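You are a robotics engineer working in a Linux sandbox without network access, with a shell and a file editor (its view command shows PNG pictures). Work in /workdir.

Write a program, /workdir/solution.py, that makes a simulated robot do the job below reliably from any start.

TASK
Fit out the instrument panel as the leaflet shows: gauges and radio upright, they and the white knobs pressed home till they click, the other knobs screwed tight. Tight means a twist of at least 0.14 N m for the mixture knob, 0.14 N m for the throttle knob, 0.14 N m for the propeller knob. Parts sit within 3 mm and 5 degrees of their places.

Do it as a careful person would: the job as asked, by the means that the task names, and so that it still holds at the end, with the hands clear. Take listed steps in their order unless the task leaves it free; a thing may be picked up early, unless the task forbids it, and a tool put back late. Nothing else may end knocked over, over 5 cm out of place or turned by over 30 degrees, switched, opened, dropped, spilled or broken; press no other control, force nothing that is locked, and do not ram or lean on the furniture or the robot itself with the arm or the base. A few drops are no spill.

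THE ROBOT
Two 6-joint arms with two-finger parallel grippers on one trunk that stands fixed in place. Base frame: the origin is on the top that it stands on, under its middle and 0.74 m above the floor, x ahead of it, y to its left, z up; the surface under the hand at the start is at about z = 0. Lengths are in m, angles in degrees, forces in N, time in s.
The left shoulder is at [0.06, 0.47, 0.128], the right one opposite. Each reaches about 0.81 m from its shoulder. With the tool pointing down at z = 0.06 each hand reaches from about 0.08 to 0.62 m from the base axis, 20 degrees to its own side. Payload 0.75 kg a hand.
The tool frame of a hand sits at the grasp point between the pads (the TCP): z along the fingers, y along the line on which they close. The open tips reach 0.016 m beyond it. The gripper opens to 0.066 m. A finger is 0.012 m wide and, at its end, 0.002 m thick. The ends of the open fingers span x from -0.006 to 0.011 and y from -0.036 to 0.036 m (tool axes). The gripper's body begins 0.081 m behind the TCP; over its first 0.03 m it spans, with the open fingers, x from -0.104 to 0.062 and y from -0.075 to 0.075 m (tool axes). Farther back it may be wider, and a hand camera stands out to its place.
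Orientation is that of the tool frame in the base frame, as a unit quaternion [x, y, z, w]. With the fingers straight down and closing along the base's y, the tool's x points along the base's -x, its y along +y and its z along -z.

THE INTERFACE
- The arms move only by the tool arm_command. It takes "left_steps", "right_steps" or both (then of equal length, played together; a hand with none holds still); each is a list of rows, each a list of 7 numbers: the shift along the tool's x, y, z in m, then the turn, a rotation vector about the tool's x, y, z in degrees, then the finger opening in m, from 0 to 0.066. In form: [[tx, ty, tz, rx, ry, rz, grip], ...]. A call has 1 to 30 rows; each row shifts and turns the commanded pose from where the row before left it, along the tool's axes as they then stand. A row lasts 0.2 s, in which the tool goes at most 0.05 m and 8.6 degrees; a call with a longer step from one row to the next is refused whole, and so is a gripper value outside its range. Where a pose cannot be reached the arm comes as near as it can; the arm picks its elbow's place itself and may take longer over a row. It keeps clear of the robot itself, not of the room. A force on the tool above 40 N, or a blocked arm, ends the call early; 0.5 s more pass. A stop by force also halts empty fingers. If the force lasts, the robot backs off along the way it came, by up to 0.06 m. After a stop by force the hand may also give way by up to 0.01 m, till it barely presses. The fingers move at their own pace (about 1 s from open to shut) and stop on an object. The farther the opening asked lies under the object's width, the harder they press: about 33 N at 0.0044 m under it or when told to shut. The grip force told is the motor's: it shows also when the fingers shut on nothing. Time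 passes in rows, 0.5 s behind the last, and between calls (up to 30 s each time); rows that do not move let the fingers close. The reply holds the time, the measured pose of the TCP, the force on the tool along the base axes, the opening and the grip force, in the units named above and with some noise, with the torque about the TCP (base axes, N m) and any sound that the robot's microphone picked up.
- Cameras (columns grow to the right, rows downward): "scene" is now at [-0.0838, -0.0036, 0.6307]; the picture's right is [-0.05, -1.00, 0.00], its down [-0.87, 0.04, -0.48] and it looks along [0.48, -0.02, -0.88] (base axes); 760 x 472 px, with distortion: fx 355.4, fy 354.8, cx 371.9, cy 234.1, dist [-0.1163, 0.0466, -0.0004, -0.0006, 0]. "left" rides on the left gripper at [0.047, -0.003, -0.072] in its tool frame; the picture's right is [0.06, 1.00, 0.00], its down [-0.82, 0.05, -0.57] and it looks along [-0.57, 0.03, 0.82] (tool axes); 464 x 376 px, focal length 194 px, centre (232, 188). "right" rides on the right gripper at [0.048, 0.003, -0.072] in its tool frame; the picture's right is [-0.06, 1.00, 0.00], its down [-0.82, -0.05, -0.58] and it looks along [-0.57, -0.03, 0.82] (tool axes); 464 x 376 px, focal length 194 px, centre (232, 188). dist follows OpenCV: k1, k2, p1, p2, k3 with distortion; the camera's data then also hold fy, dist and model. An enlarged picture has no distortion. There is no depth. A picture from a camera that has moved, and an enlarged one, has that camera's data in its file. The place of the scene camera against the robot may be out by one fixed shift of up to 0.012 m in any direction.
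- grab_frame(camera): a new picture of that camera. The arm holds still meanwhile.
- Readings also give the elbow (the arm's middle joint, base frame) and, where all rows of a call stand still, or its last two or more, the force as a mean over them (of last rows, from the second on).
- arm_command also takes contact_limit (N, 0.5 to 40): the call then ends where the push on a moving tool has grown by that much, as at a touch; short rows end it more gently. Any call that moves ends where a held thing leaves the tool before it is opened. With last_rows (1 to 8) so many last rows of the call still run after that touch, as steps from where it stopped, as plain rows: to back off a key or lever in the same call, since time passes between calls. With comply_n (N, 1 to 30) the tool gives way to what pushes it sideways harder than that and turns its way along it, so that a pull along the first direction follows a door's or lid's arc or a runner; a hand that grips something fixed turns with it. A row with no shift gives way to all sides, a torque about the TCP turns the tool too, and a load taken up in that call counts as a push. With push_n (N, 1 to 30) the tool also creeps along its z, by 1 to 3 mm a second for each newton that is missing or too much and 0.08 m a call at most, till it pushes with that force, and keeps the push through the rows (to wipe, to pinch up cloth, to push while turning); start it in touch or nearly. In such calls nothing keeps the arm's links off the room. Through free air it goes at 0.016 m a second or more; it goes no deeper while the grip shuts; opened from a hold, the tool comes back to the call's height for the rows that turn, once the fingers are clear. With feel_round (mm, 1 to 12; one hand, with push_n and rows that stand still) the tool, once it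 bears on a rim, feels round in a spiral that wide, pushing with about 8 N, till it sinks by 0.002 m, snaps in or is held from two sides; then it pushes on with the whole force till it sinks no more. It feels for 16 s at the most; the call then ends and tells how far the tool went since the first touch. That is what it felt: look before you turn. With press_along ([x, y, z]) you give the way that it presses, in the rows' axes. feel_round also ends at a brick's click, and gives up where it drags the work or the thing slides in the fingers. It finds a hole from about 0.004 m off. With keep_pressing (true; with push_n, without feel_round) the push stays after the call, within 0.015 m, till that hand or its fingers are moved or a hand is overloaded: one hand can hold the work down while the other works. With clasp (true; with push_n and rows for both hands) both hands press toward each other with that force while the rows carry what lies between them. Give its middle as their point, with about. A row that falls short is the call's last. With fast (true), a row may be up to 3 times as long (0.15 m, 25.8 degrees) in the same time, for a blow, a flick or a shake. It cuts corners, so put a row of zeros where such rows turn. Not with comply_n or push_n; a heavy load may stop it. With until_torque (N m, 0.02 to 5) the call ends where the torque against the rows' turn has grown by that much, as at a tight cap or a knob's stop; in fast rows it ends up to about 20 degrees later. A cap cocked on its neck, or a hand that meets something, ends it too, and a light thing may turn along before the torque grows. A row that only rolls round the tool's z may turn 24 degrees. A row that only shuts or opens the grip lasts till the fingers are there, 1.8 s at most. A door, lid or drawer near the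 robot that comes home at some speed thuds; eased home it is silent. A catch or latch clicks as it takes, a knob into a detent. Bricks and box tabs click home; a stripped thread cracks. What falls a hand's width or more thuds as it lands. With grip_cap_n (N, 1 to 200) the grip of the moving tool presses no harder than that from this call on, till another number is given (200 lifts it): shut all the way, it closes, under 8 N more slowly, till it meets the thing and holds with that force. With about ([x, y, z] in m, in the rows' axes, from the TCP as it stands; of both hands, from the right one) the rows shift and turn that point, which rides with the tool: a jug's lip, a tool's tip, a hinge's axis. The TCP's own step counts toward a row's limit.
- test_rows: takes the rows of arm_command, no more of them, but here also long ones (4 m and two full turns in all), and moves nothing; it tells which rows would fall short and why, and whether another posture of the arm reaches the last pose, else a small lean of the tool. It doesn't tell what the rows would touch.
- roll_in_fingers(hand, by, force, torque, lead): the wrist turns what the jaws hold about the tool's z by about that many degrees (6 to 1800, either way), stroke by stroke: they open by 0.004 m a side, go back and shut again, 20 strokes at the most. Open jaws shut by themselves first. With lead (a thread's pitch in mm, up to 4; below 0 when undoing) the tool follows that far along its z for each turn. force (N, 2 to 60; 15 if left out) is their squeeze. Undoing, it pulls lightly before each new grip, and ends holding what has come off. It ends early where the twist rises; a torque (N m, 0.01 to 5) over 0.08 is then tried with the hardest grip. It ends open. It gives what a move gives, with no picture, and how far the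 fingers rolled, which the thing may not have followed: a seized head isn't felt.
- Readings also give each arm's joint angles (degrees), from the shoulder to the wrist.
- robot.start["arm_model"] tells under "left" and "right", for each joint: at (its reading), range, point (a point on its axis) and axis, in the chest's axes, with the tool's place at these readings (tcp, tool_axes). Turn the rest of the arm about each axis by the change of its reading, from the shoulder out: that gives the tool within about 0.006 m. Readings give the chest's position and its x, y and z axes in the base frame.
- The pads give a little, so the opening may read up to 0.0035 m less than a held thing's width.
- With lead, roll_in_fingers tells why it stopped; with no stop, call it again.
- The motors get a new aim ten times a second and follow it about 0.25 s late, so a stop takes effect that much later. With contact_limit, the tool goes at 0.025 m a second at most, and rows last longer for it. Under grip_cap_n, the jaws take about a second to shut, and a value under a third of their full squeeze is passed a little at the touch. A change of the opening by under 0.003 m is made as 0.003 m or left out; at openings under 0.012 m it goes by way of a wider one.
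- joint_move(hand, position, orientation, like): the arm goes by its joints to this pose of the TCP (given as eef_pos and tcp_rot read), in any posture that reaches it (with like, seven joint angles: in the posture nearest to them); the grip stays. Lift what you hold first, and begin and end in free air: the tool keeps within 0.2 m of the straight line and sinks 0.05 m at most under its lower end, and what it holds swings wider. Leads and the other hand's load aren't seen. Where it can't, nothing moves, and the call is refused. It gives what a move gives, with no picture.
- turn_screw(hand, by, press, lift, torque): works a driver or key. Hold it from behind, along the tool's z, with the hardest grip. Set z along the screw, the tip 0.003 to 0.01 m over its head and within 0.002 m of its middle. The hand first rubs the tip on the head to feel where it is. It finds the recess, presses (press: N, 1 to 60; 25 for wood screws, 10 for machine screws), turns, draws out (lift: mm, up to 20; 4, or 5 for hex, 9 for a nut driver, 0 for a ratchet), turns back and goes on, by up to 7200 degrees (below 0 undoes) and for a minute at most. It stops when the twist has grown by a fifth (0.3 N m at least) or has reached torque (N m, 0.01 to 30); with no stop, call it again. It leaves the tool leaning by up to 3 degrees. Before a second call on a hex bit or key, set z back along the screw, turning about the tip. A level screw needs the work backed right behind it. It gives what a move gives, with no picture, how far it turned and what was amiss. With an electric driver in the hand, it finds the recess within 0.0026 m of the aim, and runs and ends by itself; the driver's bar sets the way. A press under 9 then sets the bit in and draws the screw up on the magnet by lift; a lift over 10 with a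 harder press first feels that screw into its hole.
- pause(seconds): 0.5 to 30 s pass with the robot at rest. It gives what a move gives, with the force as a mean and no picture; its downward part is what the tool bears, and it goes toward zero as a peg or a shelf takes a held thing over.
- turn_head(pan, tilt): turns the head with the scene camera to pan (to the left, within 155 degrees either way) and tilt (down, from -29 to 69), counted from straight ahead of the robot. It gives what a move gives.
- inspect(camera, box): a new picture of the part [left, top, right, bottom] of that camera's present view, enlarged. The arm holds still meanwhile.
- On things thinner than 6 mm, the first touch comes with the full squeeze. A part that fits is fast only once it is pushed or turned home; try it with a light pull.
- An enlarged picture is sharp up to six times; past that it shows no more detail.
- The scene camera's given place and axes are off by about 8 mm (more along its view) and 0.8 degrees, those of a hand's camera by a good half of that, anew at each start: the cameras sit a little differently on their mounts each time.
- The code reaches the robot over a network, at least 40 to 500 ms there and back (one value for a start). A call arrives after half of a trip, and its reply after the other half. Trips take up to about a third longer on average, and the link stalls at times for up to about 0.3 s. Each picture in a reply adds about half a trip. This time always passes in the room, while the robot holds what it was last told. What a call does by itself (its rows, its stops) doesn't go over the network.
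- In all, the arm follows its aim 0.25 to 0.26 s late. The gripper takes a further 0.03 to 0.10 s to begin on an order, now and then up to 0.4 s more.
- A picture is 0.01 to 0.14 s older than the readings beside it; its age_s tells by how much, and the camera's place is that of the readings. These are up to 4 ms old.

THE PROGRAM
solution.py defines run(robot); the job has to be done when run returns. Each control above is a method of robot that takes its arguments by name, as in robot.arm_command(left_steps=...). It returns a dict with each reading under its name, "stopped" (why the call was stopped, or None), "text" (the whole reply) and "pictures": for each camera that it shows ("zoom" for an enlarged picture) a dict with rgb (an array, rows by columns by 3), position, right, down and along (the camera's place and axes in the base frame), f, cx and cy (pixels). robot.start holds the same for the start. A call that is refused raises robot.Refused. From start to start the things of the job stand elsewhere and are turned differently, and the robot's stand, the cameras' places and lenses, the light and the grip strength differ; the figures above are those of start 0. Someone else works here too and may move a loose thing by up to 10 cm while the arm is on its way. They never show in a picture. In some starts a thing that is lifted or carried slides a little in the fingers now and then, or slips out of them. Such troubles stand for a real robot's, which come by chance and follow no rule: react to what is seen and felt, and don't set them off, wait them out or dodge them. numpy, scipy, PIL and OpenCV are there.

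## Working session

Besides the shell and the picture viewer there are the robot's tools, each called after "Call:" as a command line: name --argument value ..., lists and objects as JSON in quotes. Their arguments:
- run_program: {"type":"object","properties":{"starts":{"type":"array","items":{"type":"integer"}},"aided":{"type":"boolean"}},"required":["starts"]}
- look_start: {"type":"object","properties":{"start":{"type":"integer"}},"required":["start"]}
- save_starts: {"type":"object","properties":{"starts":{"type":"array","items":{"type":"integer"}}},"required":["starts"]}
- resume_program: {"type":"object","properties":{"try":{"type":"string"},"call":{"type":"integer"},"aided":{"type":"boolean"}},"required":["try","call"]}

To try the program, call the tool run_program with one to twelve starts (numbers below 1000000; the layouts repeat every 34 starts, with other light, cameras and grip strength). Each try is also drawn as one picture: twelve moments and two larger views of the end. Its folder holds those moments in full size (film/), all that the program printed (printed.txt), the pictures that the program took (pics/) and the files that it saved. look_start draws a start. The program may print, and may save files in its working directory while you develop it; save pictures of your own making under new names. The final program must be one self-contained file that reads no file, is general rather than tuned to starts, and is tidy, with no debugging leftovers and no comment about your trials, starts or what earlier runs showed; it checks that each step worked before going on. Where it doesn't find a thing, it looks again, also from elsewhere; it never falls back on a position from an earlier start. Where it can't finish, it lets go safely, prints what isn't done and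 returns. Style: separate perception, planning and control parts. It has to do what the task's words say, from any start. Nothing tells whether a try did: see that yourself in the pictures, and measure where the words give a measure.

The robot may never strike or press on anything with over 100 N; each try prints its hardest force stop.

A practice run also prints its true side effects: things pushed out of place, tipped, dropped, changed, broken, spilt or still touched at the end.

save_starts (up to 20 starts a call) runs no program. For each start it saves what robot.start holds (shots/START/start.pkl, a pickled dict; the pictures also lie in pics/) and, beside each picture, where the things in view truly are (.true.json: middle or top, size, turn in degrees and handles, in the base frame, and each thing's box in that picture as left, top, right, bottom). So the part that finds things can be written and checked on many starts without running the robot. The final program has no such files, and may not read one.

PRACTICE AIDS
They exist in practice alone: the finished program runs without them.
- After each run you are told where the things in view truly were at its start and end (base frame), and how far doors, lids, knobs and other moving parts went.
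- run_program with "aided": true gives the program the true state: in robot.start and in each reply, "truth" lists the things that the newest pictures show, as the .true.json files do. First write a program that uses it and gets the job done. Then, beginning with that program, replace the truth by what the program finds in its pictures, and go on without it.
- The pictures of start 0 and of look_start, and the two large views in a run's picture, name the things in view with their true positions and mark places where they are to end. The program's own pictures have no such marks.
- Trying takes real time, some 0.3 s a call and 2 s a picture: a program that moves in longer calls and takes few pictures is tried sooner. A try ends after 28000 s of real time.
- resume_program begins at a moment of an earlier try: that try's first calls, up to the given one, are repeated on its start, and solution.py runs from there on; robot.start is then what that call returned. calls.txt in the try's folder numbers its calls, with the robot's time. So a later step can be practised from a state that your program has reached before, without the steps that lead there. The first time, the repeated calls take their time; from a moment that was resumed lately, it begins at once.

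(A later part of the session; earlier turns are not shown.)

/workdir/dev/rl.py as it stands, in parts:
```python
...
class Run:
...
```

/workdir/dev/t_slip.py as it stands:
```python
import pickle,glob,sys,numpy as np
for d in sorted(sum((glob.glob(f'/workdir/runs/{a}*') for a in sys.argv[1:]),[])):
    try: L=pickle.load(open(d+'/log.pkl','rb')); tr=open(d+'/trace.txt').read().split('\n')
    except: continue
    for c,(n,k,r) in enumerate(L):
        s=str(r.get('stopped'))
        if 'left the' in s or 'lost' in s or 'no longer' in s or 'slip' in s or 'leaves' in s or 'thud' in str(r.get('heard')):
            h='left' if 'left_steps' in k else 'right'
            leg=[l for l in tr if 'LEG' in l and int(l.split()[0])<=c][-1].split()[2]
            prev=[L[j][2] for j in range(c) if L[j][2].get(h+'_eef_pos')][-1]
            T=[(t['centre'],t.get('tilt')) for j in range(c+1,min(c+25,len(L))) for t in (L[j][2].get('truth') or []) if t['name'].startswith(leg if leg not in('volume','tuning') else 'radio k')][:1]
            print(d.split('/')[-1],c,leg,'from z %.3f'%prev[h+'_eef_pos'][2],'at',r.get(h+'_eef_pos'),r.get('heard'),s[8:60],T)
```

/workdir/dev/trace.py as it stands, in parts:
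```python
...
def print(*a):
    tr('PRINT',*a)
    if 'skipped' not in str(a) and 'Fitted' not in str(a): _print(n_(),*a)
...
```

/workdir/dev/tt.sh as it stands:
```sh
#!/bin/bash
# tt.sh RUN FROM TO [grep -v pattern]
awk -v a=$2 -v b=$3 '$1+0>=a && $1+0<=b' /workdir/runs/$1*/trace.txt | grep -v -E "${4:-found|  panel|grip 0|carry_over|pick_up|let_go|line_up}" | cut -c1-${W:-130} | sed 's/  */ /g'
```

Call:
run_program --starts '[34,36,38,41,42,44,45,51,52,54,55,57]' --aided true

```text
start 34: the program ran to its end; ended at 1138 s after 743 calls; force stops 6, the hardest at 41 N; side effects: none; picture: runs/029_start34/film.png
truly, at the start (base frame, m): airspeed gauge middle [0.383, 0.33, 0.017], turned 105.0 degrees; horizon gauge middle [0.166, 0.201, 0.023], turned 134.0 degrees; altitude gauge middle [0.496, 0.338, 0.02], turned -138.0 degrees; turn gauge middle [0.454, -0.014, 0.018], turned 75.0 degrees; heading gauge middle [0.114, 0.301, 0.021], turned 45.0 degrees; climb gauge middle [0.399, 0.232, 0.015], turned 34.0 degrees; radio module middle [0.331, -0.331, 0.016], turned 145.0 degrees; radio knob middle [0.108, -0.123, 0.007], turned -165.0 degrees; radio knob middle [0.439, -0.18, 0.007], turned -163.0 degrees; mixture knob middle [0.083, 0.027, 0.01], turned 112.0 degrees; throttle knob middle [0.272, -0.465, 0.01], turned 157.0 degrees; propeller knob middle [0.183, -0.279, 0.01], turned -37.0 degrees; leaflet middle [0.625, -0.008, 0.133], turned -83.0 degrees
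truly, at the end (base frame, m): airspeed gauge middle [0.366, 0.068, 0.047], turned -90.0 degrees; horizon gauge middle [0.366, -0.008, 0.041], turned -90.0 degrees; altitude gauge middle [0.366, -0.084, 0.044], turned -90.0 degrees; turn gauge middle [0.288, 0.068, 0.045], turned -90.0 degrees; heading gauge middle [0.288, -0.008, 0.042], turned -90.0 degrees; climb gauge middle [0.288, -0.084, 0.048], turned -90.0 degrees; radio module middle [0.212, -0.008, 0.049], turned -90.0 degrees; radio knob middle [0.212, 0.032, 0.07], turned 13.0 degrees; radio knob middle [0.212, -0.048, 0.07], turned 165.0 degrees; mixture knob middle [0.224, -0.172, 0.084], turned 110.0 degrees; throttle knob middle [0.364, -0.172, 0.084], turned -57.0 degrees; propeller knob middle [0.294, -0.172, 0.084], turned -160.0 degrees
196 Trouble: the fingers do not get round the turn gauge

start 36: the program ran to its end; ended at 893 s after 665 calls; force stops 1, the hardest at 40 N; side effects: none; picture: runs/029_start36/film.png
truly, at the start (base frame, m): airspeed gauge middle [0.203, 0.381, 0.017], turned -46.0 degrees; horizon gauge middle [0.42, 0.429, 0.023], turned -6.0 degrees; altitude gauge middle [0.536, 0.513, 0.02], turned -166.0 degrees; turn gauge middle [0.459, 0.338, 0.018], turned 41.0 degrees; heading gauge middle [0.307, 0.412, 0.021], turned -78.0 degrees; climb gauge middle [0.217, 0.555, 0.015], turned -171.0 degrees; radio module middle [0.339, -0.24, 0.016], turned 3.0 degrees; radio knob middle [0.487, -0.22, 0.007], turned 161.0 degrees; radio knob middle [0.534, -0.082, 0.007], turned 39.0 degrees; mixture knob middle [0.486, -0.094, 0.01], turned 7.0 degrees; throttle knob middle [0.469, 0.006, 0.01], turned -106.0 degrees; propeller knob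 middle [0.08, -0.077, 0.01], turned 4.0 degrees; mug middle [0.69, -0.41, 0.048], turned -110.0 degrees; leaflet middle [0.64, 0.184, 0.133], turned -98.0 degrees
truly, at the end (base frame, m): airspeed gauge middle [0.366, 0.268, 0.047], turned -90.0 degrees; horizon gauge middle [0.366, 0.192, 0.041], turned -90.0 degrees; altitude gauge middle [0.366, 0.116, 0.044], turned -90.0 degrees; turn gauge middle [0.288, 0.268, 0.045], turned -90.0 degrees; heading gauge middle [0.288, 0.192, 0.042], turned -90.0 degrees; climb gauge middle [0.288, 0.116, 0.048], turned -90.0 degrees; radio module middle [0.212, 0.192, 0.049], turned -90.0 degrees; radio knob middle [0.212, 0.152, 0.07], turned -168.0 degrees; radio knob middle [0.212, 0.232, 0.07], turned 6.0 degrees; mixture knob middle [0.224, 0.028, 0.084], turned 150.0 degrees; throttle knob middle [0.364, 0.028, 0.084], turned 72.0 degrees; propeller knob middle [0.294, 0.028, 0.084], turned 94.0 degrees
93 Trouble: the horizon gauge is not where the hand expects it

start 38: the program ran to its end; ended at 927 s after 683 calls; force stops 3, the hardest at 40 N; side effects: none; picture: runs/029_start38/film.png
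truly, at the start (base frame, m): airspeed gauge middle [0.382, 0.288, 0.017], turned 134.0 degrees; horizon gauge middle [0.223, 0.311, 0.023], turned 70.0 degrees; altitude gauge middle [0.413, 0.455, 0.02], turned -32.0 degrees; turn gauge middle [0.545, 0.312, 0.018], turned -26.0 degrees; heading gauge middle [0.279, 0.456, 0.021], turned -145.0 degrees; climb gauge middle [0.108, 0.28, 0.015], turned -80.0 degrees; radio module middle [0.196, -0.347, 0.016], turned 83.0 degrees; radio knob middle [0.394, -0.17, 0.007], turned 45.0 degrees; radio knob middle [0.312, -0.225, 0.007], turned -78.0 degrees; mixture knob middle [0.451, -0.098, 0.01], turned -129.0 degrees; throttle knob middle [0.479, -0.15, 0.01], turned 23.0 degrees; propeller knob middle [0.178, -0.189, 0.01], turned -165.0 degrees; leaflet middle [0.633, -0.001, 0.133], turned -83.0 degrees
truly, at the end (base frame, m): airspeed gauge middle [0.366, 0.168, 0.047], turned -90.0 degrees; horizon gauge middle [0.366, 0.092, 0.041], turned -90.0 degrees; altitude gauge middle [0.366, 0.016, 0.044], turned -90.0 degrees; turn gauge middle [0.288, 0.168, 0.045], turned -90.0 degrees; heading gauge middle [0.288, 0.092, 0.042], turned -90.0 degrees; climb gauge middle [0.288, 0.016, 0.048], turned -90.0 degrees; radio module middle [0.212, 0.092, 0.049], turned -90.0 degrees; radio knob middle [0.212, 0.052, 0.07], turned 106.0 degrees; radio knob middle [0.212, 0.132, 0.07], turned -78.0 degrees; mixture knob middle [0.224, -0.072, 0.084], turned 20.0 degrees; throttle knob middle [0.364, -0.072, 0.084], turned 144.0 degrees; propeller knob middle [0.294, -0.072, 0.084], turned -137.0 degrees
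77 Trouble: the horizon gauge is not where the hand expects it

start 41: the program ran to its end; ended at 1051 s after 655 calls; force stops 7, the hardest at 50 N; side effects: none; picture: runs/029_start41/film.png
truly, at the start (base frame, m): airspeed gauge middle [0.462, 0.311, 0.017], turned -56.0 degrees; horizon gauge middle [0.041, 0.114, 0.023], turned 74.0 degrees; altitude gauge middle [0.497, 0.141, 0.02], turned -98.0 degrees; turn gauge middle [0.185, 0.3, 0.018], turned -135.0 degrees; heading gauge middle [0.22, 0.417, 0.021], turned 146.0 degrees; climb gauge middle [0.297, 0.171, 0.015], turned -69.0 degrees; radio module middle [0.101, -0.237, 0.016], turned -174.0 degrees; radio knob middle [0.399, -0.268, 0.007], turned -163.0 degrees; radio knob middle [0.273, -0.274, 0.007], turned 97.0 degrees; mixture knob middle [0.367, -0.477, 0.01], turned -152.0 degrees; throttle knob middle [0.163, -0.313, 0.01], turned -122.0 degrees; propeller knob middle [0.201, -0.379, 0.01], turned 134.0 degrees; leaflet middle [0.6, -0.12, 0.133], turned -91.0 degrees
truly, at the end (base frame, m): airspeed gauge middle [0.366, 0.068, 0.047], turned -90.0 degrees; horizon gauge middle [0.366, -0.008, 0.041], turned -90.0 degrees; altitude gauge middle [0.366, -0.084, 0.044], turned -90.0 degrees; turn gauge middle [0.288, 0.068, 0.045], turned -90.0 degrees; heading gauge middle [0.288, -0.008, 0.042], turned -90.0 degrees; climb gauge middle [0.288, -0.084, 0.048], turned -90.0 degrees; radio module middle [0.212, -0.008, 0.049], turned -90.0 degrees; radio knob middle [0.212, -0.048, 0.07], turned -102.0 degrees; radio knob middle [0.212, 0.032, 0.07], turned -173.0 degrees; mixture knob middle [0.224, -0.172, 0.084], turned -2.0 degrees; throttle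 knob middle [0.364, -0.172, 0.084], turned -60.0 degrees; propeller knob middle [0.294, -0.172, 0.084], turned -136.0 degrees
276 Trouble: the climb gauge is not where the hand expects it
293 Trouble: the climb gauge lies otherwise than it seemed
341 Trouble: the radio is not where the hand expects it

start 42: the program ran to its end; ended at 974 s after 629 calls; force stops 1, the hardest at 40 N; side effects: none; picture: runs/029_start42/film.png
truly, at the start (base frame, m): airspeed gauge middle [0.136, 0.018, 0.017], turned 143.0 degrees; horizon gauge middle [0.475, 0.296, 0.023], turned 179.0 degrees; altitude gauge middle [0.458, 0.063, 0.02], turned 174.0 degrees; turn gauge middle [0.366, 0.193, 0.018], turned -26.0 degrees; heading gauge middle [0.14, 0.338, 0.021], turned 124.0 degrees; climb gauge middle [0.237, 0.186, 0.015], turned 13.0 degrees; radio module middle [0.406, -0.438, 0.016], turned 53.0 degrees; radio knob middle [0.322, -0.38, 0.007], turned 106.0 degrees; radio knob middle [0.449, -0.281, 0.007], turned -158.0 degrees; mixture knob middle [0.028, -0.149, 0.01], turned -83.0 degrees; throttle knob middle [0.249, -0.272, 0.01], turned -166.0 degrees; propeller knob middle [0.383, -0.256, 0.01], turned -136.0 degrees; leaflet middle [0.632, -0.059, 0.133], turned -92.0 degrees; mug middle [0.69, -0.61, 0.048], turned -110.0 degrees
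truly, at the end (base frame, m): airspeed gauge middle [0.366, 0.068, 0.047], turned -89.0 degrees; horizon gauge middle [0.366, -0.008, 0.041], turned -90.0 degrees; altitude gauge middle [0.366, -0.084, 0.044], turned -90.0 degrees; turn gauge middle [0.288, 0.068, 0.045], turned -90.0 degrees; heading gauge middle [0.288, -0.008, 0.042], turned -90.0 degrees; climb gauge middle [0.288, -0.084, 0.048], turned -90.0 degrees; radio module middle [0.212, -0.008, 0.049], turned -90.0 degrees; radio knob middle [0.212, 0.032, 0.07], turned -104.0 degrees; radio knob middle [0.212, -0.048, 0.07], turned -35.0 degrees; mixture knob middle [0.224, -0.172, 0.084], turned 7.0 degrees; throttle knob middle [0.364, -0.172, 0.084], turned 75.0 degrees; propeller knob middle [0.294, -0.172, 0.084], turned -74.0 degrees
141 Trouble: the altitude gauge is not where the hand expects it

start 44: the program ran to its end; ended at 902 s after 668 calls; force stops 3, the hardest at 40 N; side effects: none; picture: runs/029_start44/film.png
truly, at the start (base frame, m): airspeed gauge middle [0.517, 0.313, 0.017], turned -71.0 degrees; horizon gauge middle [0.121, -0.025, 0.023], turned 163.0 degrees; altitude gauge middle [0.447, 0.144, 0.02], turned 57.0 degrees; turn gauge middle [0.248, 0.452, 0.018], turned 28.0 degrees; heading gauge middle [0.12, 0.303, 0.021], turned -94.0 degrees; climb gauge middle [0.296, 0.301, 0.015], turned 30.0 degrees; radio module middle [0.235, -0.275, 0.016], turned 153.0 degrees; radio knob middle [0.338, -0.251, 0.007], turned -89.0 degrees; radio knob middle [0.415, -0.216, 0.007], turned -126.0 degrees; mixture knob middle [0.26, -0.443, 0.01], turned 62.0 degrees; throttle knob middle [0.388, -0.407, 0.01], turned -37.0 degrees; propeller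 knob middle [0.112, -0.158, 0.01], turned 114.0 degrees; leaflet middle [0.616, 0.025, 0.133], turned -84.0 degrees
truly, at the end (base frame, m): airspeed gauge middle [0.366, 0.118, 0.047], turned -90.0 degrees; horizon gauge middle [0.366, 0.042, 0.041], turned -90.0 degrees; altitude gauge middle [0.366, -0.034, 0.044], turned -90.0 degrees; turn gauge middle [0.288, 0.118, 0.045], turned -90.0 degrees; heading gauge middle [0.288, 0.042, 0.042], turned -90.0 degrees; climb gauge middle [0.288, -0.034, 0.048], turned -90.0 degrees; radio module middle [0.212, 0.042, 0.049], turned -90.0 degrees; radio knob middle [0.212, 0.002, 0.07], turned 33.0 degrees; radio knob middle [0.212, 0.082, 0.07], turned -7.0 degrees; mixture knob middle [0.224, -0.122, 0.084], turned -141.0 degrees; throttle knob middle [0.364, -0.122, 0.084], turned 114.0 degrees; propeller knob middle [0.294, -0.122, 0.084], turned 79.0 degrees

start 45: the program ran to its end; ended at 952 s after 678 calls; force stops 0; side effects: none; picture: runs/029_start45/film.png
truly, at the start (base frame, m): airspeed gauge middle [0.319, 0.371, 0.017], turned -126.0 degrees; horizon gauge middle [0.099, 0.157, 0.023], turned -18.0 degrees; altitude gauge middle [0.449, 0.385, 0.02], turned -163.0 degrees; turn gauge middle [0.453, 0.269, 0.018], turned -39.0 degrees; heading gauge middle [0.229, 0.31, 0.021], turned -118.0 degrees; climb gauge middle [0.467, 0.027, 0.015], turned 82.0 degrees; radio module middle [0.431, -0.258, 0.016], turned 6.0 degrees; radio knob middle [0.197, -0.156, 0.007], turned 153.0 degrees; radio knob middle [0.451, -0.125, 0.007], turned -39.0 degrees; mixture knob middle [0.268, -0.326, 0.01], turned -124.0 degrees; throttle knob middle [0.457, -0.055, 0.01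], turned -87.0 degrees; propeller knob middle [0.11, -0.231, 0.01], turned 25.0 degrees; leaflet middle [0.637, 0.002, 0.133], turned -95.0 degrees
truly, at the end (base frame, m): airspeed gauge middle [0.366, 0.168, 0.047], turned -90.0 degrees; horizon gauge middle [0.366, 0.092, 0.041], turned -90.0 degrees; altitude gauge middle [0.366, 0.016, 0.044], turned -90.0 degrees; turn gauge middle [0.288, 0.168, 0.045], turned -90.0 degrees; heading gauge middle [0.288, 0.092, 0.042], turned -90.0 degrees; climb gauge middle [0.288, 0.016, 0.048], turned -91.0 degrees; radio module middle [0.212, 0.092, 0.049], turned -90.0 degrees; radio knob middle [0.212, 0.052, 0.07], turned 65.0 degrees; radio knob middle [0.212, 0.132, 0.07], turned 24.0 degrees; mixture knob middle [0.224, -0.072, 0.084], turned 1.0 degrees; throttle knob middle [0.364, -0.072, 0.084], turned 30.0 degrees; propeller knob middle [0.294, -0.072, 0.084], turned 82.0 degrees

start 51: the program ran to its end; ended at 1142 s after 734 calls; force stops 7, the hardest at 40 N; side effects: none; picture: runs/029_start51/film.png
truly, at the start (base frame, m): airspeed gauge middle [0.272, 0.488, 0.017], turned -109.0 degrees; horizon gauge middle [0.11, 0.603, 0.023], turned 4.0 degrees; altitude gauge middle [0.468, 0.494, 0.02], turned 162.0 degrees; turn gauge middle [0.267, 0.394, 0.018], turned -10.0 degrees; heading gauge middle [0.379, 0.463, 0.021], turned 106.0 degrees; climb gauge middle [0.015, 0.256, 0.015], turned 41.0 degrees; radio module middle [0.369, -0.186, 0.016], turned 1.0 degrees; radio knob middle [0.442, -0.031, 0.007], turned -49.0 degrees; radio knob middle [0.396, -0.136, 0.007], turned -161.0 degrees; mixture knob middle [0.051, -0.224, 0.01], turned -147.0 degrees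; throttle knob middle [0.254, -0.079, 0.01], turned -83.0 degrees; propeller knob middle [0.184, -0.273, 0.01], turned -92.0 degrees; mug middle [0.69, -0.41, 0.048], turned -110.0 degrees
truly, at the end (base frame, m): airspeed gauge middle [0.366, 0.268, 0.047], turned -90.0 degrees; horizon gauge middle [0.366, 0.192, 0.041], turned -90.0 degrees; altitude gauge middle [0.366, 0.116, 0.044], turned -90.0 degrees; turn gauge middle [0.288, 0.268, 0.045], turned -90.0 degrees; heading gauge middle [0.288, 0.192, 0.042], turned -90.0 degrees; climb gauge middle [0.288, 0.116, 0.048], turned -90.0 degrees; radio module middle [0.212, 0.192, 0.049], turned -90.0 degrees; radio knob middle [0.212, 0.152, 0.07], turned 8.0 degrees; radio knob middle [0.212, 0.232, 0.07], turned -6.0 degrees; mixture knob middle [0.224, 0.028, 0.084], turned 111.0 degrees; throttle knob middle [0.364, 0.028, 0.084], turned 36.0 degrees; propeller knob middle [0.294, 0.028, 0.084], turned 4.0 degrees
96 Trouble: the fingers do not hold the horizon gauge
139 Trouble: the altitude gauge is not where the hand expects it
499 Trouble: the mixture knob has swung in the fingers

start 52: the program ran to its end; ended at 1048 s after 667 calls; force stops 2, the hardest at 51 N; side effects: none; picture: runs/029_start52/film.png
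truly, at the start (base frame, m): airspeed gauge middle [0.407, 0.073, 0.017], turned 55.0 degrees; horizon gauge middle [0.266, 0.184, 0.023], turned 93.0 degrees; altitude gauge middle [0.315, 0.076, 0.02], turned -26.0 degrees; turn gauge middle [0.43, 0.196, 0.018], turned 157.0 degrees; heading gauge middle [0.17, 0.071, 0.021], turned -7.0 degrees; climb gauge middle [0.325, 0.281, 0.015], turned 99.0 degrees; radio module middle [0.069, -0.153, 0.016], turned 89.0 degrees; radio knob middle [0.488, -0.299, 0.007], turned -82.0 degrees; radio knob middle [0.338, -0.56, 0.007], turned -28.0 degrees; mixture knob middle [0.224, -0.472, 0.01], turned 72.0 degrees; throttle knob middle [0.106, -0.268, 0.01], turned 176.0 degrees; propeller knob middle [0.372, -0.462, 0.01], turned 16.0 degrees; leaflet middle [0.647, -0.209, 0.133], turned -88.0 degrees
truly, at the end (base frame, m): airspeed gauge middle [0.366, -0.032, 0.047], turned -90.0 degrees; horizon gauge middle [0.366, -0.108, 0.041], turned -90.0 degrees; altitude gauge middle [0.366, -0.184, 0.044], turned -90.0 degrees; turn gauge middle [0.288, -0.032, 0.045], turned -90.0 degrees; heading gauge middle [0.288, -0.108, 0.042], turned -90.0 degrees; climb gauge middle [0.288, -0.184, 0.048], turned -90.0 degrees; radio module middle [0.212, -0.108, 0.049], turned -90.0 degrees; radio knob middle [0.212, -0.148, 0.07], turned 8.0 degrees; radio knob middle [0.212, -0.068, 0.07], turned 152.0 degrees; mixture knob middle [0.224, -0.272, 0.084], turned -169.0 degrees; throttle knob middle [0.364, -0.272, 0.084], turned -94.0 degrees; propeller knob middle [0.294, -0.272, 0.084], turned 138.0 degrees

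start 54: the program ran to its end; ended at 1025 s after 700 calls; force stops 7, the hardest at 49 N; side effects: none; picture: runs/029_start54/film.png
truly, at the start (base frame, m): airspeed gauge middle [0.37, 0.259, 0.017], turned -61.0 degrees; horizon gauge middle [0.054, 0.121, 0.023], turned 21.0 degrees; altitude gauge middle [0.17, 0.072, 0.02], turned 148.0 degrees; turn gauge middle [0.374, 0.094, 0.018], turned -168.0 degrees; heading gauge middle [0.14, 0.248, 0.021], turned 44.0 degrees; climb gauge middle [0.45, -0.168, 0.015], turned -168.0 degrees; radio module middle [0.572, -0.389, 0.016], turned -26.0 degrees; radio knob middle [0.437, -0.359, 0.007], turned 4.0 degrees; radio knob middle [0.15, -0.574, 0.007], turned 33.0 degrees; mixture knob middle [0.324, -0.397, 0.01], turned -137.0 degrees; throttle knob middle [0.227, -0.445, 0.01], turned 107.0 degrees; propeller knob middle [0.169, -0.623, 0.01], turned -135.0 degrees; leaflet middle [0.645, -0.053, 0.133], turned -84.0 degrees
truly, at the end (base frame, m): airspeed gauge middle [0.366, -0.032, 0.047], turned -90.0 degrees; horizon gauge middle [0.366, -0.108, 0.041], turned -90.0 degrees; altitude gauge middle [0.366, -0.184, 0.044], turned -90.0 degrees; turn gauge middle [0.288, -0.032, 0.045], turned -90.0 degrees; heading gauge middle [0.288, -0.108, 0.042], turned -90.0 degrees; climb gauge middle [0.443, -0.144, 0.025], turned -159.0 degrees; radio module middle [0.212, -0.108, 0.049], turned -90.0 degrees; radio knob middle [0.212, -0.068, 0.07], turned -175.0 degrees; radio knob middle [0.212, -0.148, 0.07], turned -136.0 degrees; mixture knob middle [0.224, -0.272, 0.084], turned -21.0 degrees; throttle knob middle [0.364, -0.272, 0.084], turned -164.0 degrees;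 propeller knob middle [0.294, -0.272, 0.084], turned 45.0 degrees
264 Trouble: the fingers do not hold the climb gauge
280 Trouble: the fingers do not get round the climb gauge
289 Trouble: the fingers do not get round the climb gauge
298 Trouble: the fingers do not get round the climb gauge
307 Trouble: the fingers do not get round the climb gauge
307 Not done: the climb gauge: the fingers do not get round the climb gauge

start 55: the program ran to its end; ended at 876 s after 678 calls; force stops 1, the hardest at 40 N; side effects: none; picture: runs/029_start55/film.png
truly, at the start (base frame, m): airspeed gauge middle [0.228, 0.297, 0.017], turned -47.0 degrees; horizon gauge middle [0.147, 0.18, 0.023], turned -170.0 degrees; altitude gauge middle [0.255, 0.198, 0.02], turned -134.0 degrees; turn gauge middle [0.356, 0.327, 0.018], turned 168.0 degrees; heading gauge middle [0.022, 0.196, 0.021], turned 150.0 degrees; climb gauge middle [0.019, -0.098, 0.015], turned 70.0 degrees; radio module middle [0.177, -0.325, 0.016], turned -90.0 degrees; radio knob middle [0.26, -0.365, 0.007], turned -178.0 degrees; radio knob middle [0.41, -0.286, 0.007], turned -11.0 degrees; mixture knob middle [0.068, -0.321, 0.01], turned -171.0 degrees; throttle knob middle [0.331, -0.284, 0.01], turned 75.0 degrees; propeller knob middle [0.361, -0.367, 0.01], turned -68.0 degrees; leaflet middle [0.583, -0.144, 0.133], turned -83.0 degrees
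truly, at the end (base frame, m): airspeed gauge middle [0.316, 0.068, 0.047], turned -90.0 degrees; horizon gauge middle [0.316, -0.008, 0.041], turned -90.0 degrees; altitude gauge middle [0.316, -0.084, 0.044], turned -90.0 degrees; turn gauge middle [0.238, 0.068, 0.045], turned -90.0 degrees; heading gauge middle [0.238, -0.008, 0.042], turned -90.0 degrees; climb gauge middle [0.238, -0.084, 0.048], turned -90.0 degrees; radio module middle [0.162, -0.008, 0.049], turned -90.0 degrees; radio knob middle [0.162, -0.048, 0.07], turned -30.0 degrees; radio knob middle [0.162, 0.032, 0.07], turned 140.0 degrees; mixture knob middle [0.174, -0.172, 0.084], turned -107.0 degrees; throttle knob middle [0.314, -0.172, 0.084], turned 149.0 degrees; propeller knob middle [0.244, -0.172, 0.084], turned 52.0 degrees
91 Trouble: the horizon gauge is not where the hand expects it

start 57: the program ran to its end; ended at 1076 s after 691 calls; force stops 5, the hardest at 40 N; side effects: none; picture: runs/029_start57/film.png
truly, at the start (base frame, m): airspeed gauge middle [0.297, 0.383, 0.017], turned 96.0 degrees; horizon gauge middle [0.118, 0.229, 0.023], turned 107.0 degrees; altitude gauge middle [0.225, 0.435, 0.02], turned 0.0 degrees; turn gauge middle [0.427, 0.419, 0.018], turned -179.0 degrees; heading gauge middle [0.021, 0.311, 0.021], turned -117.0 degrees; climb gauge middle [0.477, 0.099, 0.015], turned -160.0 degrees; radio module middle [0.455, -0.108, 0.016], turned 62.0 degrees; radio knob middle [0.108, -0.119, 0.007], turned -4.0 degrees; radio knob middle [0.315, -0.163, 0.007], turned 1.0 degrees; mixture knob middle [0.421, -0.395, 0.01], turned -55.0 degrees; throttle knob middle [0.23, -0.3, 0.01], turned 60.0 degrees; propeller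 knob middle [0.312, -0.233, 0.01], turned -136.0 degrees; leaflet middle [0.627, 0.068, 0.133], turned -90.0 degrees
truly, at the end (base frame, m): airspeed gauge middle [0.366, 0.168, 0.047], turned -90.0 degrees; horizon gauge middle [0.366, 0.092, 0.041], turned -90.0 degrees; altitude gauge middle [0.366, 0.016, 0.044], turned -90.0 degrees; turn gauge middle [0.288, 0.168, 0.045], turned -90.0 degrees; heading gauge middle [0.288, 0.092, 0.042], turned -90.0 degrees; climb gauge middle [0.288, 0.016, 0.048], turned -90.0 degrees; radio module middle [0.212, 0.092, 0.049], turned -90.0 degrees; radio knob middle [0.212, 0.132, 0.07], turned 119.0 degrees; radio knob middle [0.212, 0.052, 0.07], turned 91.0 degrees; mixture knob middle [0.224, -0.072, 0.084], turned 64.0 degrees; throttle knob middle [0.364, -0.072, 0.084], turned 150.0 degrees; propeller knob middle [0.294, -0.072, 0.084], turned -45.0 degrees
184 Trouble: the turn gauge has swung in the fingers
380 Trouble: the volume knob is not where the hand expects it
```

```bash
cd /workdir/dev; ./tt.sh 029_start54 250 310; python3 rl.py 029_start54 254-307
```

```text
 250 travel right (450 -183 98.8 y12 l0.0) [-1.3 -2.2 -2.4 -0.5 0.1 0.1]
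 251 measure climb gauge 12.0/12.0 (448 -185 29.1 y-168 l0.1) moved [0.6 -0.6 -0.7 -0.0 0.0 -0.1]
 253 measure climb gauge 12.0/12.0 (448 -184 29.0 y-168 l0.1) moved [0.1 0.1 -0.1 -0.0 0.0 -0.0]
 257 settle [0.5 1.2 0.4 -0.3 0.2 0.2]
 259 measure climb gauge 10.0/10.0 (448 -184 28.9 y-169 l0.1) moved [0.7 1.3 1.4 0.0 -0.1 -0.2]
 260 give_up
 261 ! None stopped in row 1 (right hand): the held thing left the tool
 264 PRINT Trouble: the fingers do not hold the climb gauge
 264 look_round
 265 travel right (439 -159 206.2 y120 l20.0) [-1.0 1.9 -0.7 -0.2 0.0 -0.1]
 266 askew climb gauge None truth ([0.443, -0.144, 0.025], -159.0, 75)
 267 travel right (486 -184 205.5 y180 l0.0) [0.6 -0.6 0.6 -0.1 0.1 -0.2]
 268 askew climb gauge None truth ([0.443, -0.144, 0.025], -159.0, 75)
 270 travel right (413 -107 184.8 y-60 l20.0) [-0.6 0.1 0.0 0.1 0.1 0.3]
 271 askew climb gauge (437 -146 27.9 y-159 l74.9) truth ([0.443, -0.144, 0.025], -159.0, 75)
 271 LEG climb gauge right tilt 64 w 0.054 merit 12 (437 -146 27.9 y-159 l74.9) -> (480 -160 29.0 y-60 l76.3) 
 272 travel right (439 -152 99.4 y-69 l10.9) [1.5 2.0 1.5 0.0 -0.4 0.2]
 273 measure climb gauge 12.0/12.0 (437 -146 27.7 y-159 l74.9) moved [0.1 -0.1 -0.2 0.0 -0.1 0.1]
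 275 measure climb gauge 12.0/12.0 (437 -147 27.5 y-159 l74.9) moved [-0.3 -0.1 -0.2 -0.0 -0.0 0.1]
 276 ! None stopped in row 3 (right hand): the force on the tool passed its limit at 41 N 
 276 give_up
 280 PRINT Trouble: the fingers do not get round the climb gauge
 280 LEG climb gauge right tilt 80 w 0.054 merit 8 (437 -147 27.5 y-159 l74.9) -> (480 -160 29.0 y0 l76.3) 
 281 travel right (440 -157 98.3 y-69 l5.1) [0.7 -0.6 -1.7 -0.3 -0.3 -0.2]
 282 measure climb gauge 12.0/12.0 (437 -147 27.7 y-159 l74.9) moved [0.1 -0.1 0.3 -0.0 -0.0 -0.0]
 284 measure climb gauge 12.0/12.0 (436 -146 27.8 y-159 l74.9) moved [-0.2 0.2 0.1 0.0 0.0 0.0]
 285 ! None stopped in row 3 (right hand): the force on the tool passed its limit at 46 N 
 285 give_up
 289 PRINT Trouble: the fingers do not get round the climb gauge
 289 LEG climb gauge right tilt 64 w 0.054 merit 7 (436 -146 27.8 y-159 l74.9) -> (480 -160 29.0 y0 l76.3) 
 290 travel right (439 -152 99.2 y-69 l10.9) [-2.2 0.6 -3.9 0.1 0.2 -0.2]
 291 measure climb gauge 12.0/12.0 (437 -147 27.7 y-159 l74.9) moved [0.0 -0.1 -0.1 -0.0 -0.0 0.0]
 293 measure climb gauge 12.0/12.0 (437 -146 27.6 y-159 l74.9) moved [0.1 0.3 -0.1 -0.0 0.0 0.1]
 294 ! None stopped in row 3 (right hand): the force on the tool passed its limit at 49 N 
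 294 give_up
 298 PRINT Trouble: the fingers do not get round the climb gauge
 298 LEG climb gauge right tilt 64 w 0.054 merit 7 (437 -146 27.6 y-159 l74.9) -> (480 -160 29.0 y0 l76.3) 
 299 travel right (439 -152 99.1 y-69 l10.9) [0.2 0.2 -3.1 0.0 -0.1 0.2]
 300 measure climb gauge 12.0/12.0 (437 -146 27.7 y-159 l75.0) moved [0.2 -0.1 0.1 -0.0 -0.0 -0.1]
 302 measure climb gauge 12.0/12.0 (436 -147 27.6 y-159 l74.9) moved [-0.4 -0.4 -0.1 0.0 -0.0 0.0]
 303 ! None stopped in row 3 (right hand): the force on the tool passed its limit at 45 N 
 303 give_up
 307 PRINT Trouble: the fingers do not get round the climb gauge
 307 PRINT Not done: the climb gauge: the fingers do not get round the climb gauge
 307 PART radio call 307 t=462 real 574
 307 LEG radio right tilt 32 w 0.006 merit 27 (562 -418 18.3 y-27 l80.6) -> (562 -418 36.0 y0 l0.0) 
 308 travel right (519 -414 88.4 y63 l48.6) [-0.3 -1.9 -6.1 -0.5 0.5 -0.2]
 309 measure radio 23.7/23.9 (562 -419 16.8 y-27 l80.1) moved [0.8 -0.9 -1.6 -0.7 -0.3 -0.2]
```

View /workdir/tmp/m.png

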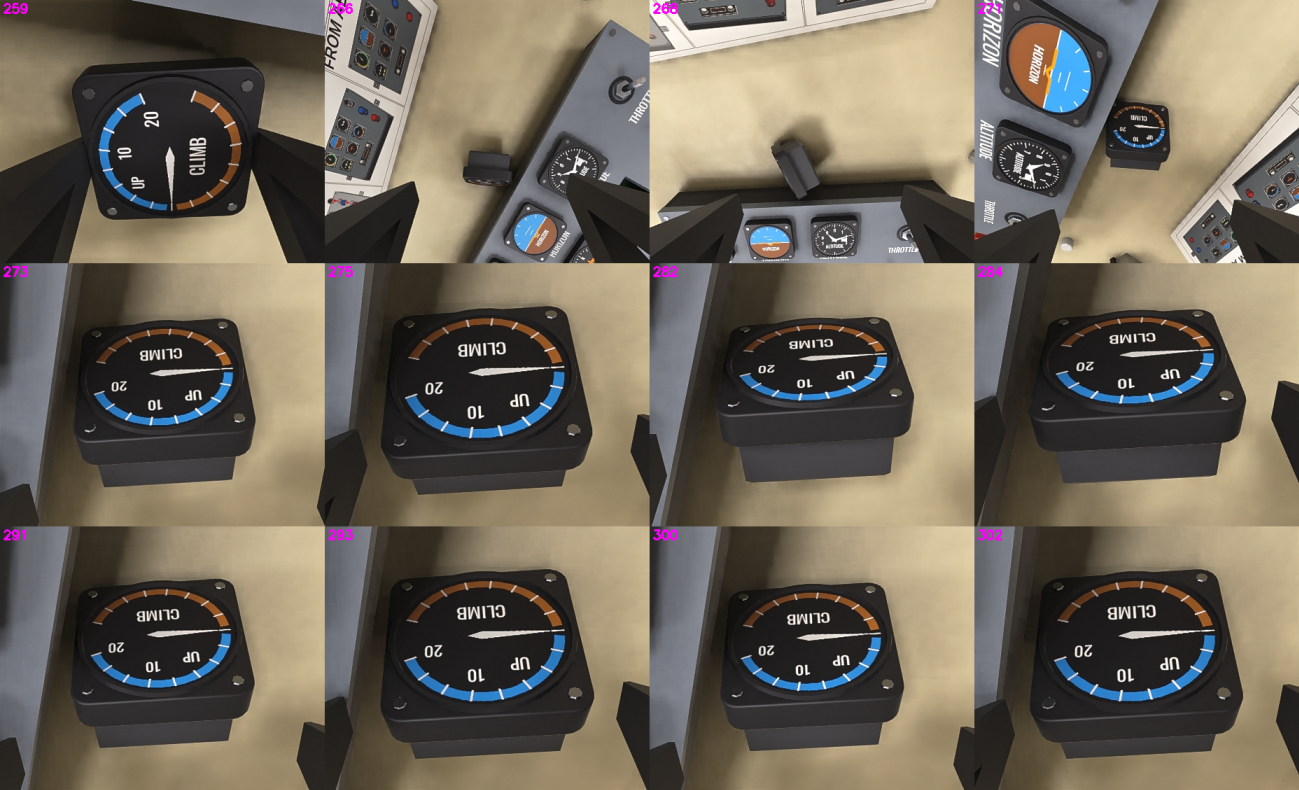

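```bash
cd /workdir/dev; python3 - <<'E'
from rl import *
R=Run('029_start54')
for c in list(range(257,265))+[275,276,285]:
    n,k,r=R.L[c]; T=[t for t in r.get('truth') or [] if 'climb' in t['name']]
    print(c,n,len(k.get('right_steps',[])),r.get('right_eef_pos'),r.get('right_grip_width'),r.get('right_grasp_force'),r.get('right_wrist_force'),r.get('heard'),T and (T[0]['centre'],T[0]['tilt']))
E
./tt.sh 029_start34 183 197; echo; ./tt.sh 029_start41 262 345; echo;  ./tt.sh 029_start51 86 100;  ./tt.sh 029_start51 490 502
```

```text
257 arm_command 2 [0.4525, -0.1642, 0.0406] 0.0661 0.0 [2.1, 2.5, 6.1] None ([0.45, -0.168, 0.015], 0)
258 arm_command 2 [0.4518, -0.1649, 0.039] 0.0528 32.2 [2.1, 2.9, 5.0] None ([0.449, -0.167, 0.015], 0)
259 inspect 0 None None None None None ([0.449, -0.167, 0.015], 0)
260 arm_command 4 [0.4531, -0.1651, 0.0988] 0.0432 0.0 [-0.1, 0.3, -8.5] None ([0.451, -0.167, 0.034], 1)
261 arm_command 1 [0.4535, -0.1646, 0.1014] 0.0 25.3 [-0.8, 0.2, -0.1] None ([0.444, -0.144, 0.025], 73)
262 arm_command 2 [0.4544, -0.1638, 0.1339] 0.0 26.0 [-0.2, 0.7, -8.5] None ([0.443, -0.144, 0.025], 75)
263 arm_command 2 [0.4547, -0.1639, 0.1365] 0.0661 0.1 [8.1, 6.3, -2.4] None ([0.443, -0.144, 0.025], 75)
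264 joint_move 0 [0.4552, -0.1637, 0.1367] 0.0661 0.1 [-3.8, -2.9, -3.3] None ([0.443, -0.144, 0.025], 75)
275 inspect 0 None None None None None ([0.443, -0.144, 0.025], 75)
276 arm_command 3 [0.4403, -0.1324, 0.071] 0.0658 0.2 [-8.1, -8.2, -2.8] None ([0.443, -0.144, 0.025], 75)
285 arm_command 3 [0.4413, -0.1392, 0.0695] 0.0661 0.1 [2.1, 0.9, 3.0] None ([0.443, -0.144, 0.025], 75)
 184 measure turn gauge 10.0/10.0 (454 -29 34.7 y74 l0.1) moved [0.1 0.3 -0.5 -0.0 -0.0 -0.0]
 188 settle [0.0 0.5 -6.6 0.8 0.6 -0.2]
 191 settle [-1.2 0.3 -5.1 1.1 0.9 -0.1]
 191 give_up
 196 PRINT Trouble: the fingers do not get round the turn gauge
 196 LEG turn gauge left tilt 12 w 0.054 merit 14 (454 -29 34.7 y74 l0.1) -> (289 55 62.5 y-91 l0.0) home
 197 travel left (448 -27 102.7 y164 l14.8) [-2.7 -1.6 3.6 -0.3 0.1 -0.3]

 262 press 24 [ 3. -10. 5.] (290 -80 70.8 y-91 l24.1)
 264 measure climb gauge 11.0/11.0 (291 -85 64.0 y-89 l1.4) moved [0.0 -0.5 0.1 0.6 0.4 0.3]
 264 over home [0.2 -0.8 1.5 0.4 -1.4 -0.0]
 267 check_seat
 269 measure climb gauge 0.0/0.0 (291 -85 62.7 y-89 l0.0) moved [0.0 0.0 0.0 0.0 0.0 0.0]
 269 give_up
 274 check_seat
 276 measure climb gauge 0.0/0.0 (291 -85 62.6 y-89 l0.0) moved [0.0 0.0 0.0 0.0 0.0 0.0]
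 276 PRINT Trouble: the climb gauge is not where the hand expects it
 276 look_round
 276 survey
 277 travel left (270 500 300.0 y0 l0.0) [-1.1 1.1 -0.1 0.4 0.2 -0.1]
 285 search_panel
 286 LEG climb gauge right tilt 0 w 0.054 merit 27 (286 -83 71.3 y-89 l1.6) -> (291 -85 62.5 y-89 l0.0) home
 287 travel right (286 -80 140.3 y91 l1.6) [-1.3 -0.4 1.3 0.3 0.8 0.0]
 288 measure climb gauge 12.0/12.0 (291 -84 63.5 y-89 l0.3) moved [5.0 -0.8 -7.7 -0.5 -1.7 -0.1]
 288 give_up
 293 PRINT Trouble: the climb gauge lies otherwise than it seemed
 293 press_on_face
 294 travel right (292 -82 108.5 y60 l0.0) [-2.2 0.8 -0.8 0.0 -0.3 0.5]
 297 settle [0.4 -0.5 -0.7 -0.0 -0.0 -0.2]
 299 ! snap None
 299 press 17 [ 7. 12. 21.] (291 -81 77.6 y60 l0.2)
 303 check_seat
 305 measure climb gauge 12.0/12.0 (291 -85 62.4 y-89 l0.2) moved [0.1 -0.0 -0.1 -0.2 -0.1 0.0]
 305 seat [0.1 -0.0 -0.1 -0.2 -0.1 0.0]
 305 PRINT Fitted the climb gauge
 305 PART radio call 305 t=430 real 518
 305 LEG radio left tilt 40 w 0.006 merit 16 (105 -228 17.2 y-173 l80.4) -> (80 -240 36.0 y30 l0.0) 
 306 travel right (270 -500 300.0 y0 l0.0) [-0.0 0.3 0.4 -0.1 0.0 0.3]
 307 travel left (63 -219 88.4 y-83 l40.4) [-1.3 1.3 -1.0 0.2 0.1 0.2]
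 308 measure radio 23.5/24.0 (105 -228 16.9 y-173 l80.0) moved [-0.1 -0.5 -0.2 0.4 -0.3 0.3]
 310 measure radio 18.3/19.5 (104 -228 17.0 y-173 l80.1) moved [-0.1 0.1 0.1 -0.1 -0.1 0.1]
 313 settle [0.2 -0.4 1.1 0.4 -0.2 0.1]
 315 measure radio 9.7/12.6 (105 -228 17.0 y-172 l80.5) moved [0.3 0.3 -0.2 0.0 -0.1 0.3]
 317 measure radio 11.5/12.5 (107 -228 73.4 y-172 l81.0) moved [0.3 -0.5 0.1 -1.1 -0.1 0.4]
 317 put_down
 318 travel left (110 -211 101.3 y119 l41.5) [-3.6 1.1 -3.7 0.5 0.2 -0.3]
 319 measure radio 11.7/12.5 (76 -239 80.7 y30 l0.5) moved [0.1 0.1 -1.4 -0.0 -0.3 0.2]
 321 measure radio 11.9/12.5 (82 -238 39.8 y30 l0.7) moved [0.1 -0.2 -1.2 -0.0 -0.1 -0.2]
 326 LEG radio right tilt 0 w 0.034 merit 27 (80 -240 36.0 y30 l0.0) -> (214 -10 61.0 y-89 l0.0) home
 328 travel left (270 500 300.0 y0 l0.0) [0.9 0.3 0.7 0.1 0.3 -0.4]
 329 travel right (77 -242 106.5 y-150 l0.0) [-0.8 0.3 0.1 -0.1 0.1 -0.2]
 330 measure radio 21.7/22.2 (76 -243 34.4 y30 l0.1) moved [-4.2 -3.1 -1.6 -0.0 0.0 -0.1]
 332 measure radio 22.5/22.8 (76 -243 34.7 y30 l0.1) moved [-0.2 0.3 0.3 -0.1 0.0 -0.0]
 333 settle [0.7 -0.0 -0.3 0.1 -0.1 -0.3]
 335 measure radio 20.8/21.5 (76 -243 34.5 y30 l0.4) moved [-0.2 -0.1 0.3 -0.3 -0.3 0.2]
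 337 measure radio 3.6/21.7 (74 -242 94.8 y24 l0.5) moved [-3.7 1.6 1.3 0.7 -0.3 -5.7]
 337 give_up
 338 ! None stopped in row 1 (right hand): the held thing left the tool
 341 PRINT Trouble: the radio is not where the hand expects it
 341 look_round
 342 travel right (105 -240 206.2 y0 l20.0) [1.3 -0.7 -1.7 -0.3 0.1 -0.0]
 343 askew radio (81 -250 33.9 y23 l9.8) truth ([0.076, -0.247, 0.023], 23.0, 0)
 343 LEG radio right tilt -12 w 0.034 merit 25 (81 -250 33.9 y23 l9.8) -> (214 -10 61.0 y-89 l0.0) home
 344 travel right (82 -249 104.5 y-159 l20.6) [0.0 1.1 -0.9 0.2 -0.3 0.1]
 345 measure radio 20.1/20.8 (81 -250 34.1 y23 l0.5) moved [-0.2 0.2 0.1 8.3 -4.3 0.2]

 86 measure horizon gauge 12.0/12.0 (115 596 43.6 y3 l0.0) moved [0.6 0.3 -0.7 -0.0 -0.0 -0.0]
 88 measure horizon gauge 12.0/12.0 (115 596 43.8 y3 l0.1) moved [-0.1 0.2 0.1 -0.0 -0.0 -0.0]
 90 settle [-0.4 -0.4 -1.1 -0.4 -0.2 0.2]
 92 measure horizon gauge 11.0/11.0 (114 596 43.8 y3 l0.9) moved [-0.4 -0.2 0.1 -0.7 0.0 0.1]
 93 ! None stopped in row 3 (left hand): the held thing left the tool
 93 give_up
 96 PRINT Trouble: the fingers do not hold the horizon gauge
 96 look_round
 97 travel left (139 607 206.2 y0 l20.0) [-0.2 -0.8 -0.2 -0.1 0.1 0.1]
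 98 askew horizon gauge (115 603 44.0 y-3 l0.9) truth ([0.109, 0.611, 0.023], -1.0, 0)
 98 LEG horizon gauge left tilt 24 w 0.054 merit 22 (115 603 44.0 y-3 l0.9) -> (364 180 62.5 y-91 l0.0) home
 99 travel left (115 613 110.3 y87 l24.9) [-0.8 0.1 -1.3 0.1 -0.1 0.3]
 100 measure horizon gauge 12.0/12.0 (115 603 43.9 y-3 l0.9) moved [0.4 0.1 -0.1 -0.0 -0.0 0.0]
 490 put_aside
 494 travel right (122 1 75.1 y-150 l4.3) [-3.3 -0.4 2.4 0.2 -0.1 0.5]
 499 PRINT Trouble: the mixture knob has swung in the fingers
 499 look_round
 501 travel right (150 2 206.2 y0 l20.0) [2.0 -1.3 2.4 -0.1 -0.3 -0.6]
 502 LEG mixture knob right tilt 0 w 0.0277 merit 27 (120 -1 20.3 y30 l0.0) -> (219 18 94.0 y179 l0.0) home
```

```bash
cd /workdir/dev; ./tt.sh 029_start57 172 186; for a in "36 88 96" "38 73 80" "42 137 144" "55 87 94" "57 376 384" "51 134 142"; do set -- $a; echo == $1; ./tt.sh 029_start$1 $2 $3 'panel|grip 0|carry_over|pick_up|let_go|line_up|travel|give_up|PRINT'; done; python3 t_slip.py 029
```

```text
 172 ! None stopped in row 3 (left hand): it sank and bears again, or is held from two sides
 172 felt [-0.0005, 0.001, -0.007]
 173 measure turn gauge 9.0/9.0 (295 166 81.2 y-91 l14.2) moved [-1.3 -0.0 1.4 0.9 -11.3 1.0]
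 173 over home [-0.2 -0.2 18.5 0.2 -14.2 -0.3]
 175 measure turn gauge 9.0/9.0 (297 165 106.5 y-91 l17.6) moved [0.0 -0.3 1.0 -0.3 -2.8 -0.1]
 175 give_up
 176 put_aside
 179 travel left (240 286 92.8 y89 l14.1) [0.6 0.8 -3.4 0.4 0.4 0.0]
 184 PRINT Trouble: the turn gauge has swung in the fingers
 184 look_round
 185 travel left (268 284 206.2 y0 l20.0) [0.2 0.8 -1.8 0.2 0.0 0.0]
 186 askew turn gauge (242 280 36.1 y1 l2.5) truth ([0.233, 0.28, 0.018], 1.0, 0)
 186 LEG turn gauge left tilt 0 w 0.054 merit 27 (242 280 36.1 y1 l2.5) -> (295 167 62.5 y-90 l0.0) home
== 36
 88 measure horizon gauge 0.0/12.0 (422 433 45.0 y-6 l0.1) moved [0.0 0.0 0.0 0.0 0.0 0.0]
 93 look_round
 95 askew horizon gauge (499 428 48.9 y-8 l1.0) truth ([0.499, 0.424, 0.023], -8.0, 0)
 95 LEG horizon gauge left tilt 0 w 0.054 merit 27 (499 428 48.9 y-8 l1.0) -> (366 195 62.5 y-90 l0.0) home
== 38
 77 look_round
 79 askew horizon gauge (252 351 44.4 y67 l0.7) truth ([0.251, 0.36, 0.023], 68.0, 0)
 79 LEG horizon gauge left tilt 0 w 0.054 merit 27 (252 351 44.4 y67 l0.7) -> (361 80 62.5 y-91 l0.0) home
== 42
 141 look_round
 143 askew altitude gauge (460 -65 38.6 y-118 l0.8) truth ([0.464, -0.068, 0.02], -118.0, 0)
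 143 LEG altitude gauge right tilt -12 w 0.054 merit 24 (460 -65 38.6 y-118 l0.8) -> (362 -81 62.5 y-90 l0.0) home
== 55
 91 look_round
 93 askew horizon gauge (103 162 44.9 y-172 l1.4) truth ([0.089, 0.16, 0.023], -172.0, 0)
 93 LEG horizon gauge left tilt -12 w 0.054 merit 25 (103 162 44.9 y-172 l1.4) -> (332 -3 62.5 y-89 l0.0) home
== 57
 377 ! None stopped in row 3 (left hand): the force on the tool passed its limit at 40 N 
 380 look_round
 381 ! None stopped in row 3 (left hand): the force on the tool passed its limit at 40 N 
 384 found volume knob (44 -103 14.1 y0 l0.0) truth 
 384 LEG volume knob right tilt 12 w 0.0191 merit 24 (44 -103 14.1 y-30 l0.0) -> (120 -80 14.4 y-120 l0.0) 
== 51
 135 measure altitude gauge 0.0/11.0 (471 482 97.3 y161 l0.1) moved [0.0 0.0 0.0 0.0 0.0 0.0]
 136 ! None stopped in row 1 (left hand): the held thing left the tool
 139 look_round
 141 askew altitude gauge (470 479 38.6 y162 l2.5) truth ([0.467, 0.493, 0.02], 162.0, 0)
 141 LEG altitude gauge left tilt 0 w 0.054 merit 27 (470 479 38.6 y162 l2.5) -> (363 104 62.5 y-91 l0.0) home
029_start41 338 radio from z 0.105 at [0.0735, -0.2405, 0.1082] None in row 1 (right hand): the held thing left the tool; [([0.076, -0.247, 0.023], 0)]
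029_start51 93 horizon from z 0.051 at [0.1203, 0.6131, 0.1127] None in row 3 (left hand): the held thing left the tool;  [([0.109, 0.611, 0.023], 0)]
029_start51 136 altitude from z 0.106 at [0.4667, 0.4921, 0.1091] None in row 1 (left hand): the held thing left the tool;  [([0.467, 0.493, 0.02], 0)]
029_start54 261 climb from z 0.099 at [0.4535, -0.1646, 0.1014] None in row 1 (right hand): the held thing left the tool; [([0.443, -0.144, 0.025], 75)]
```

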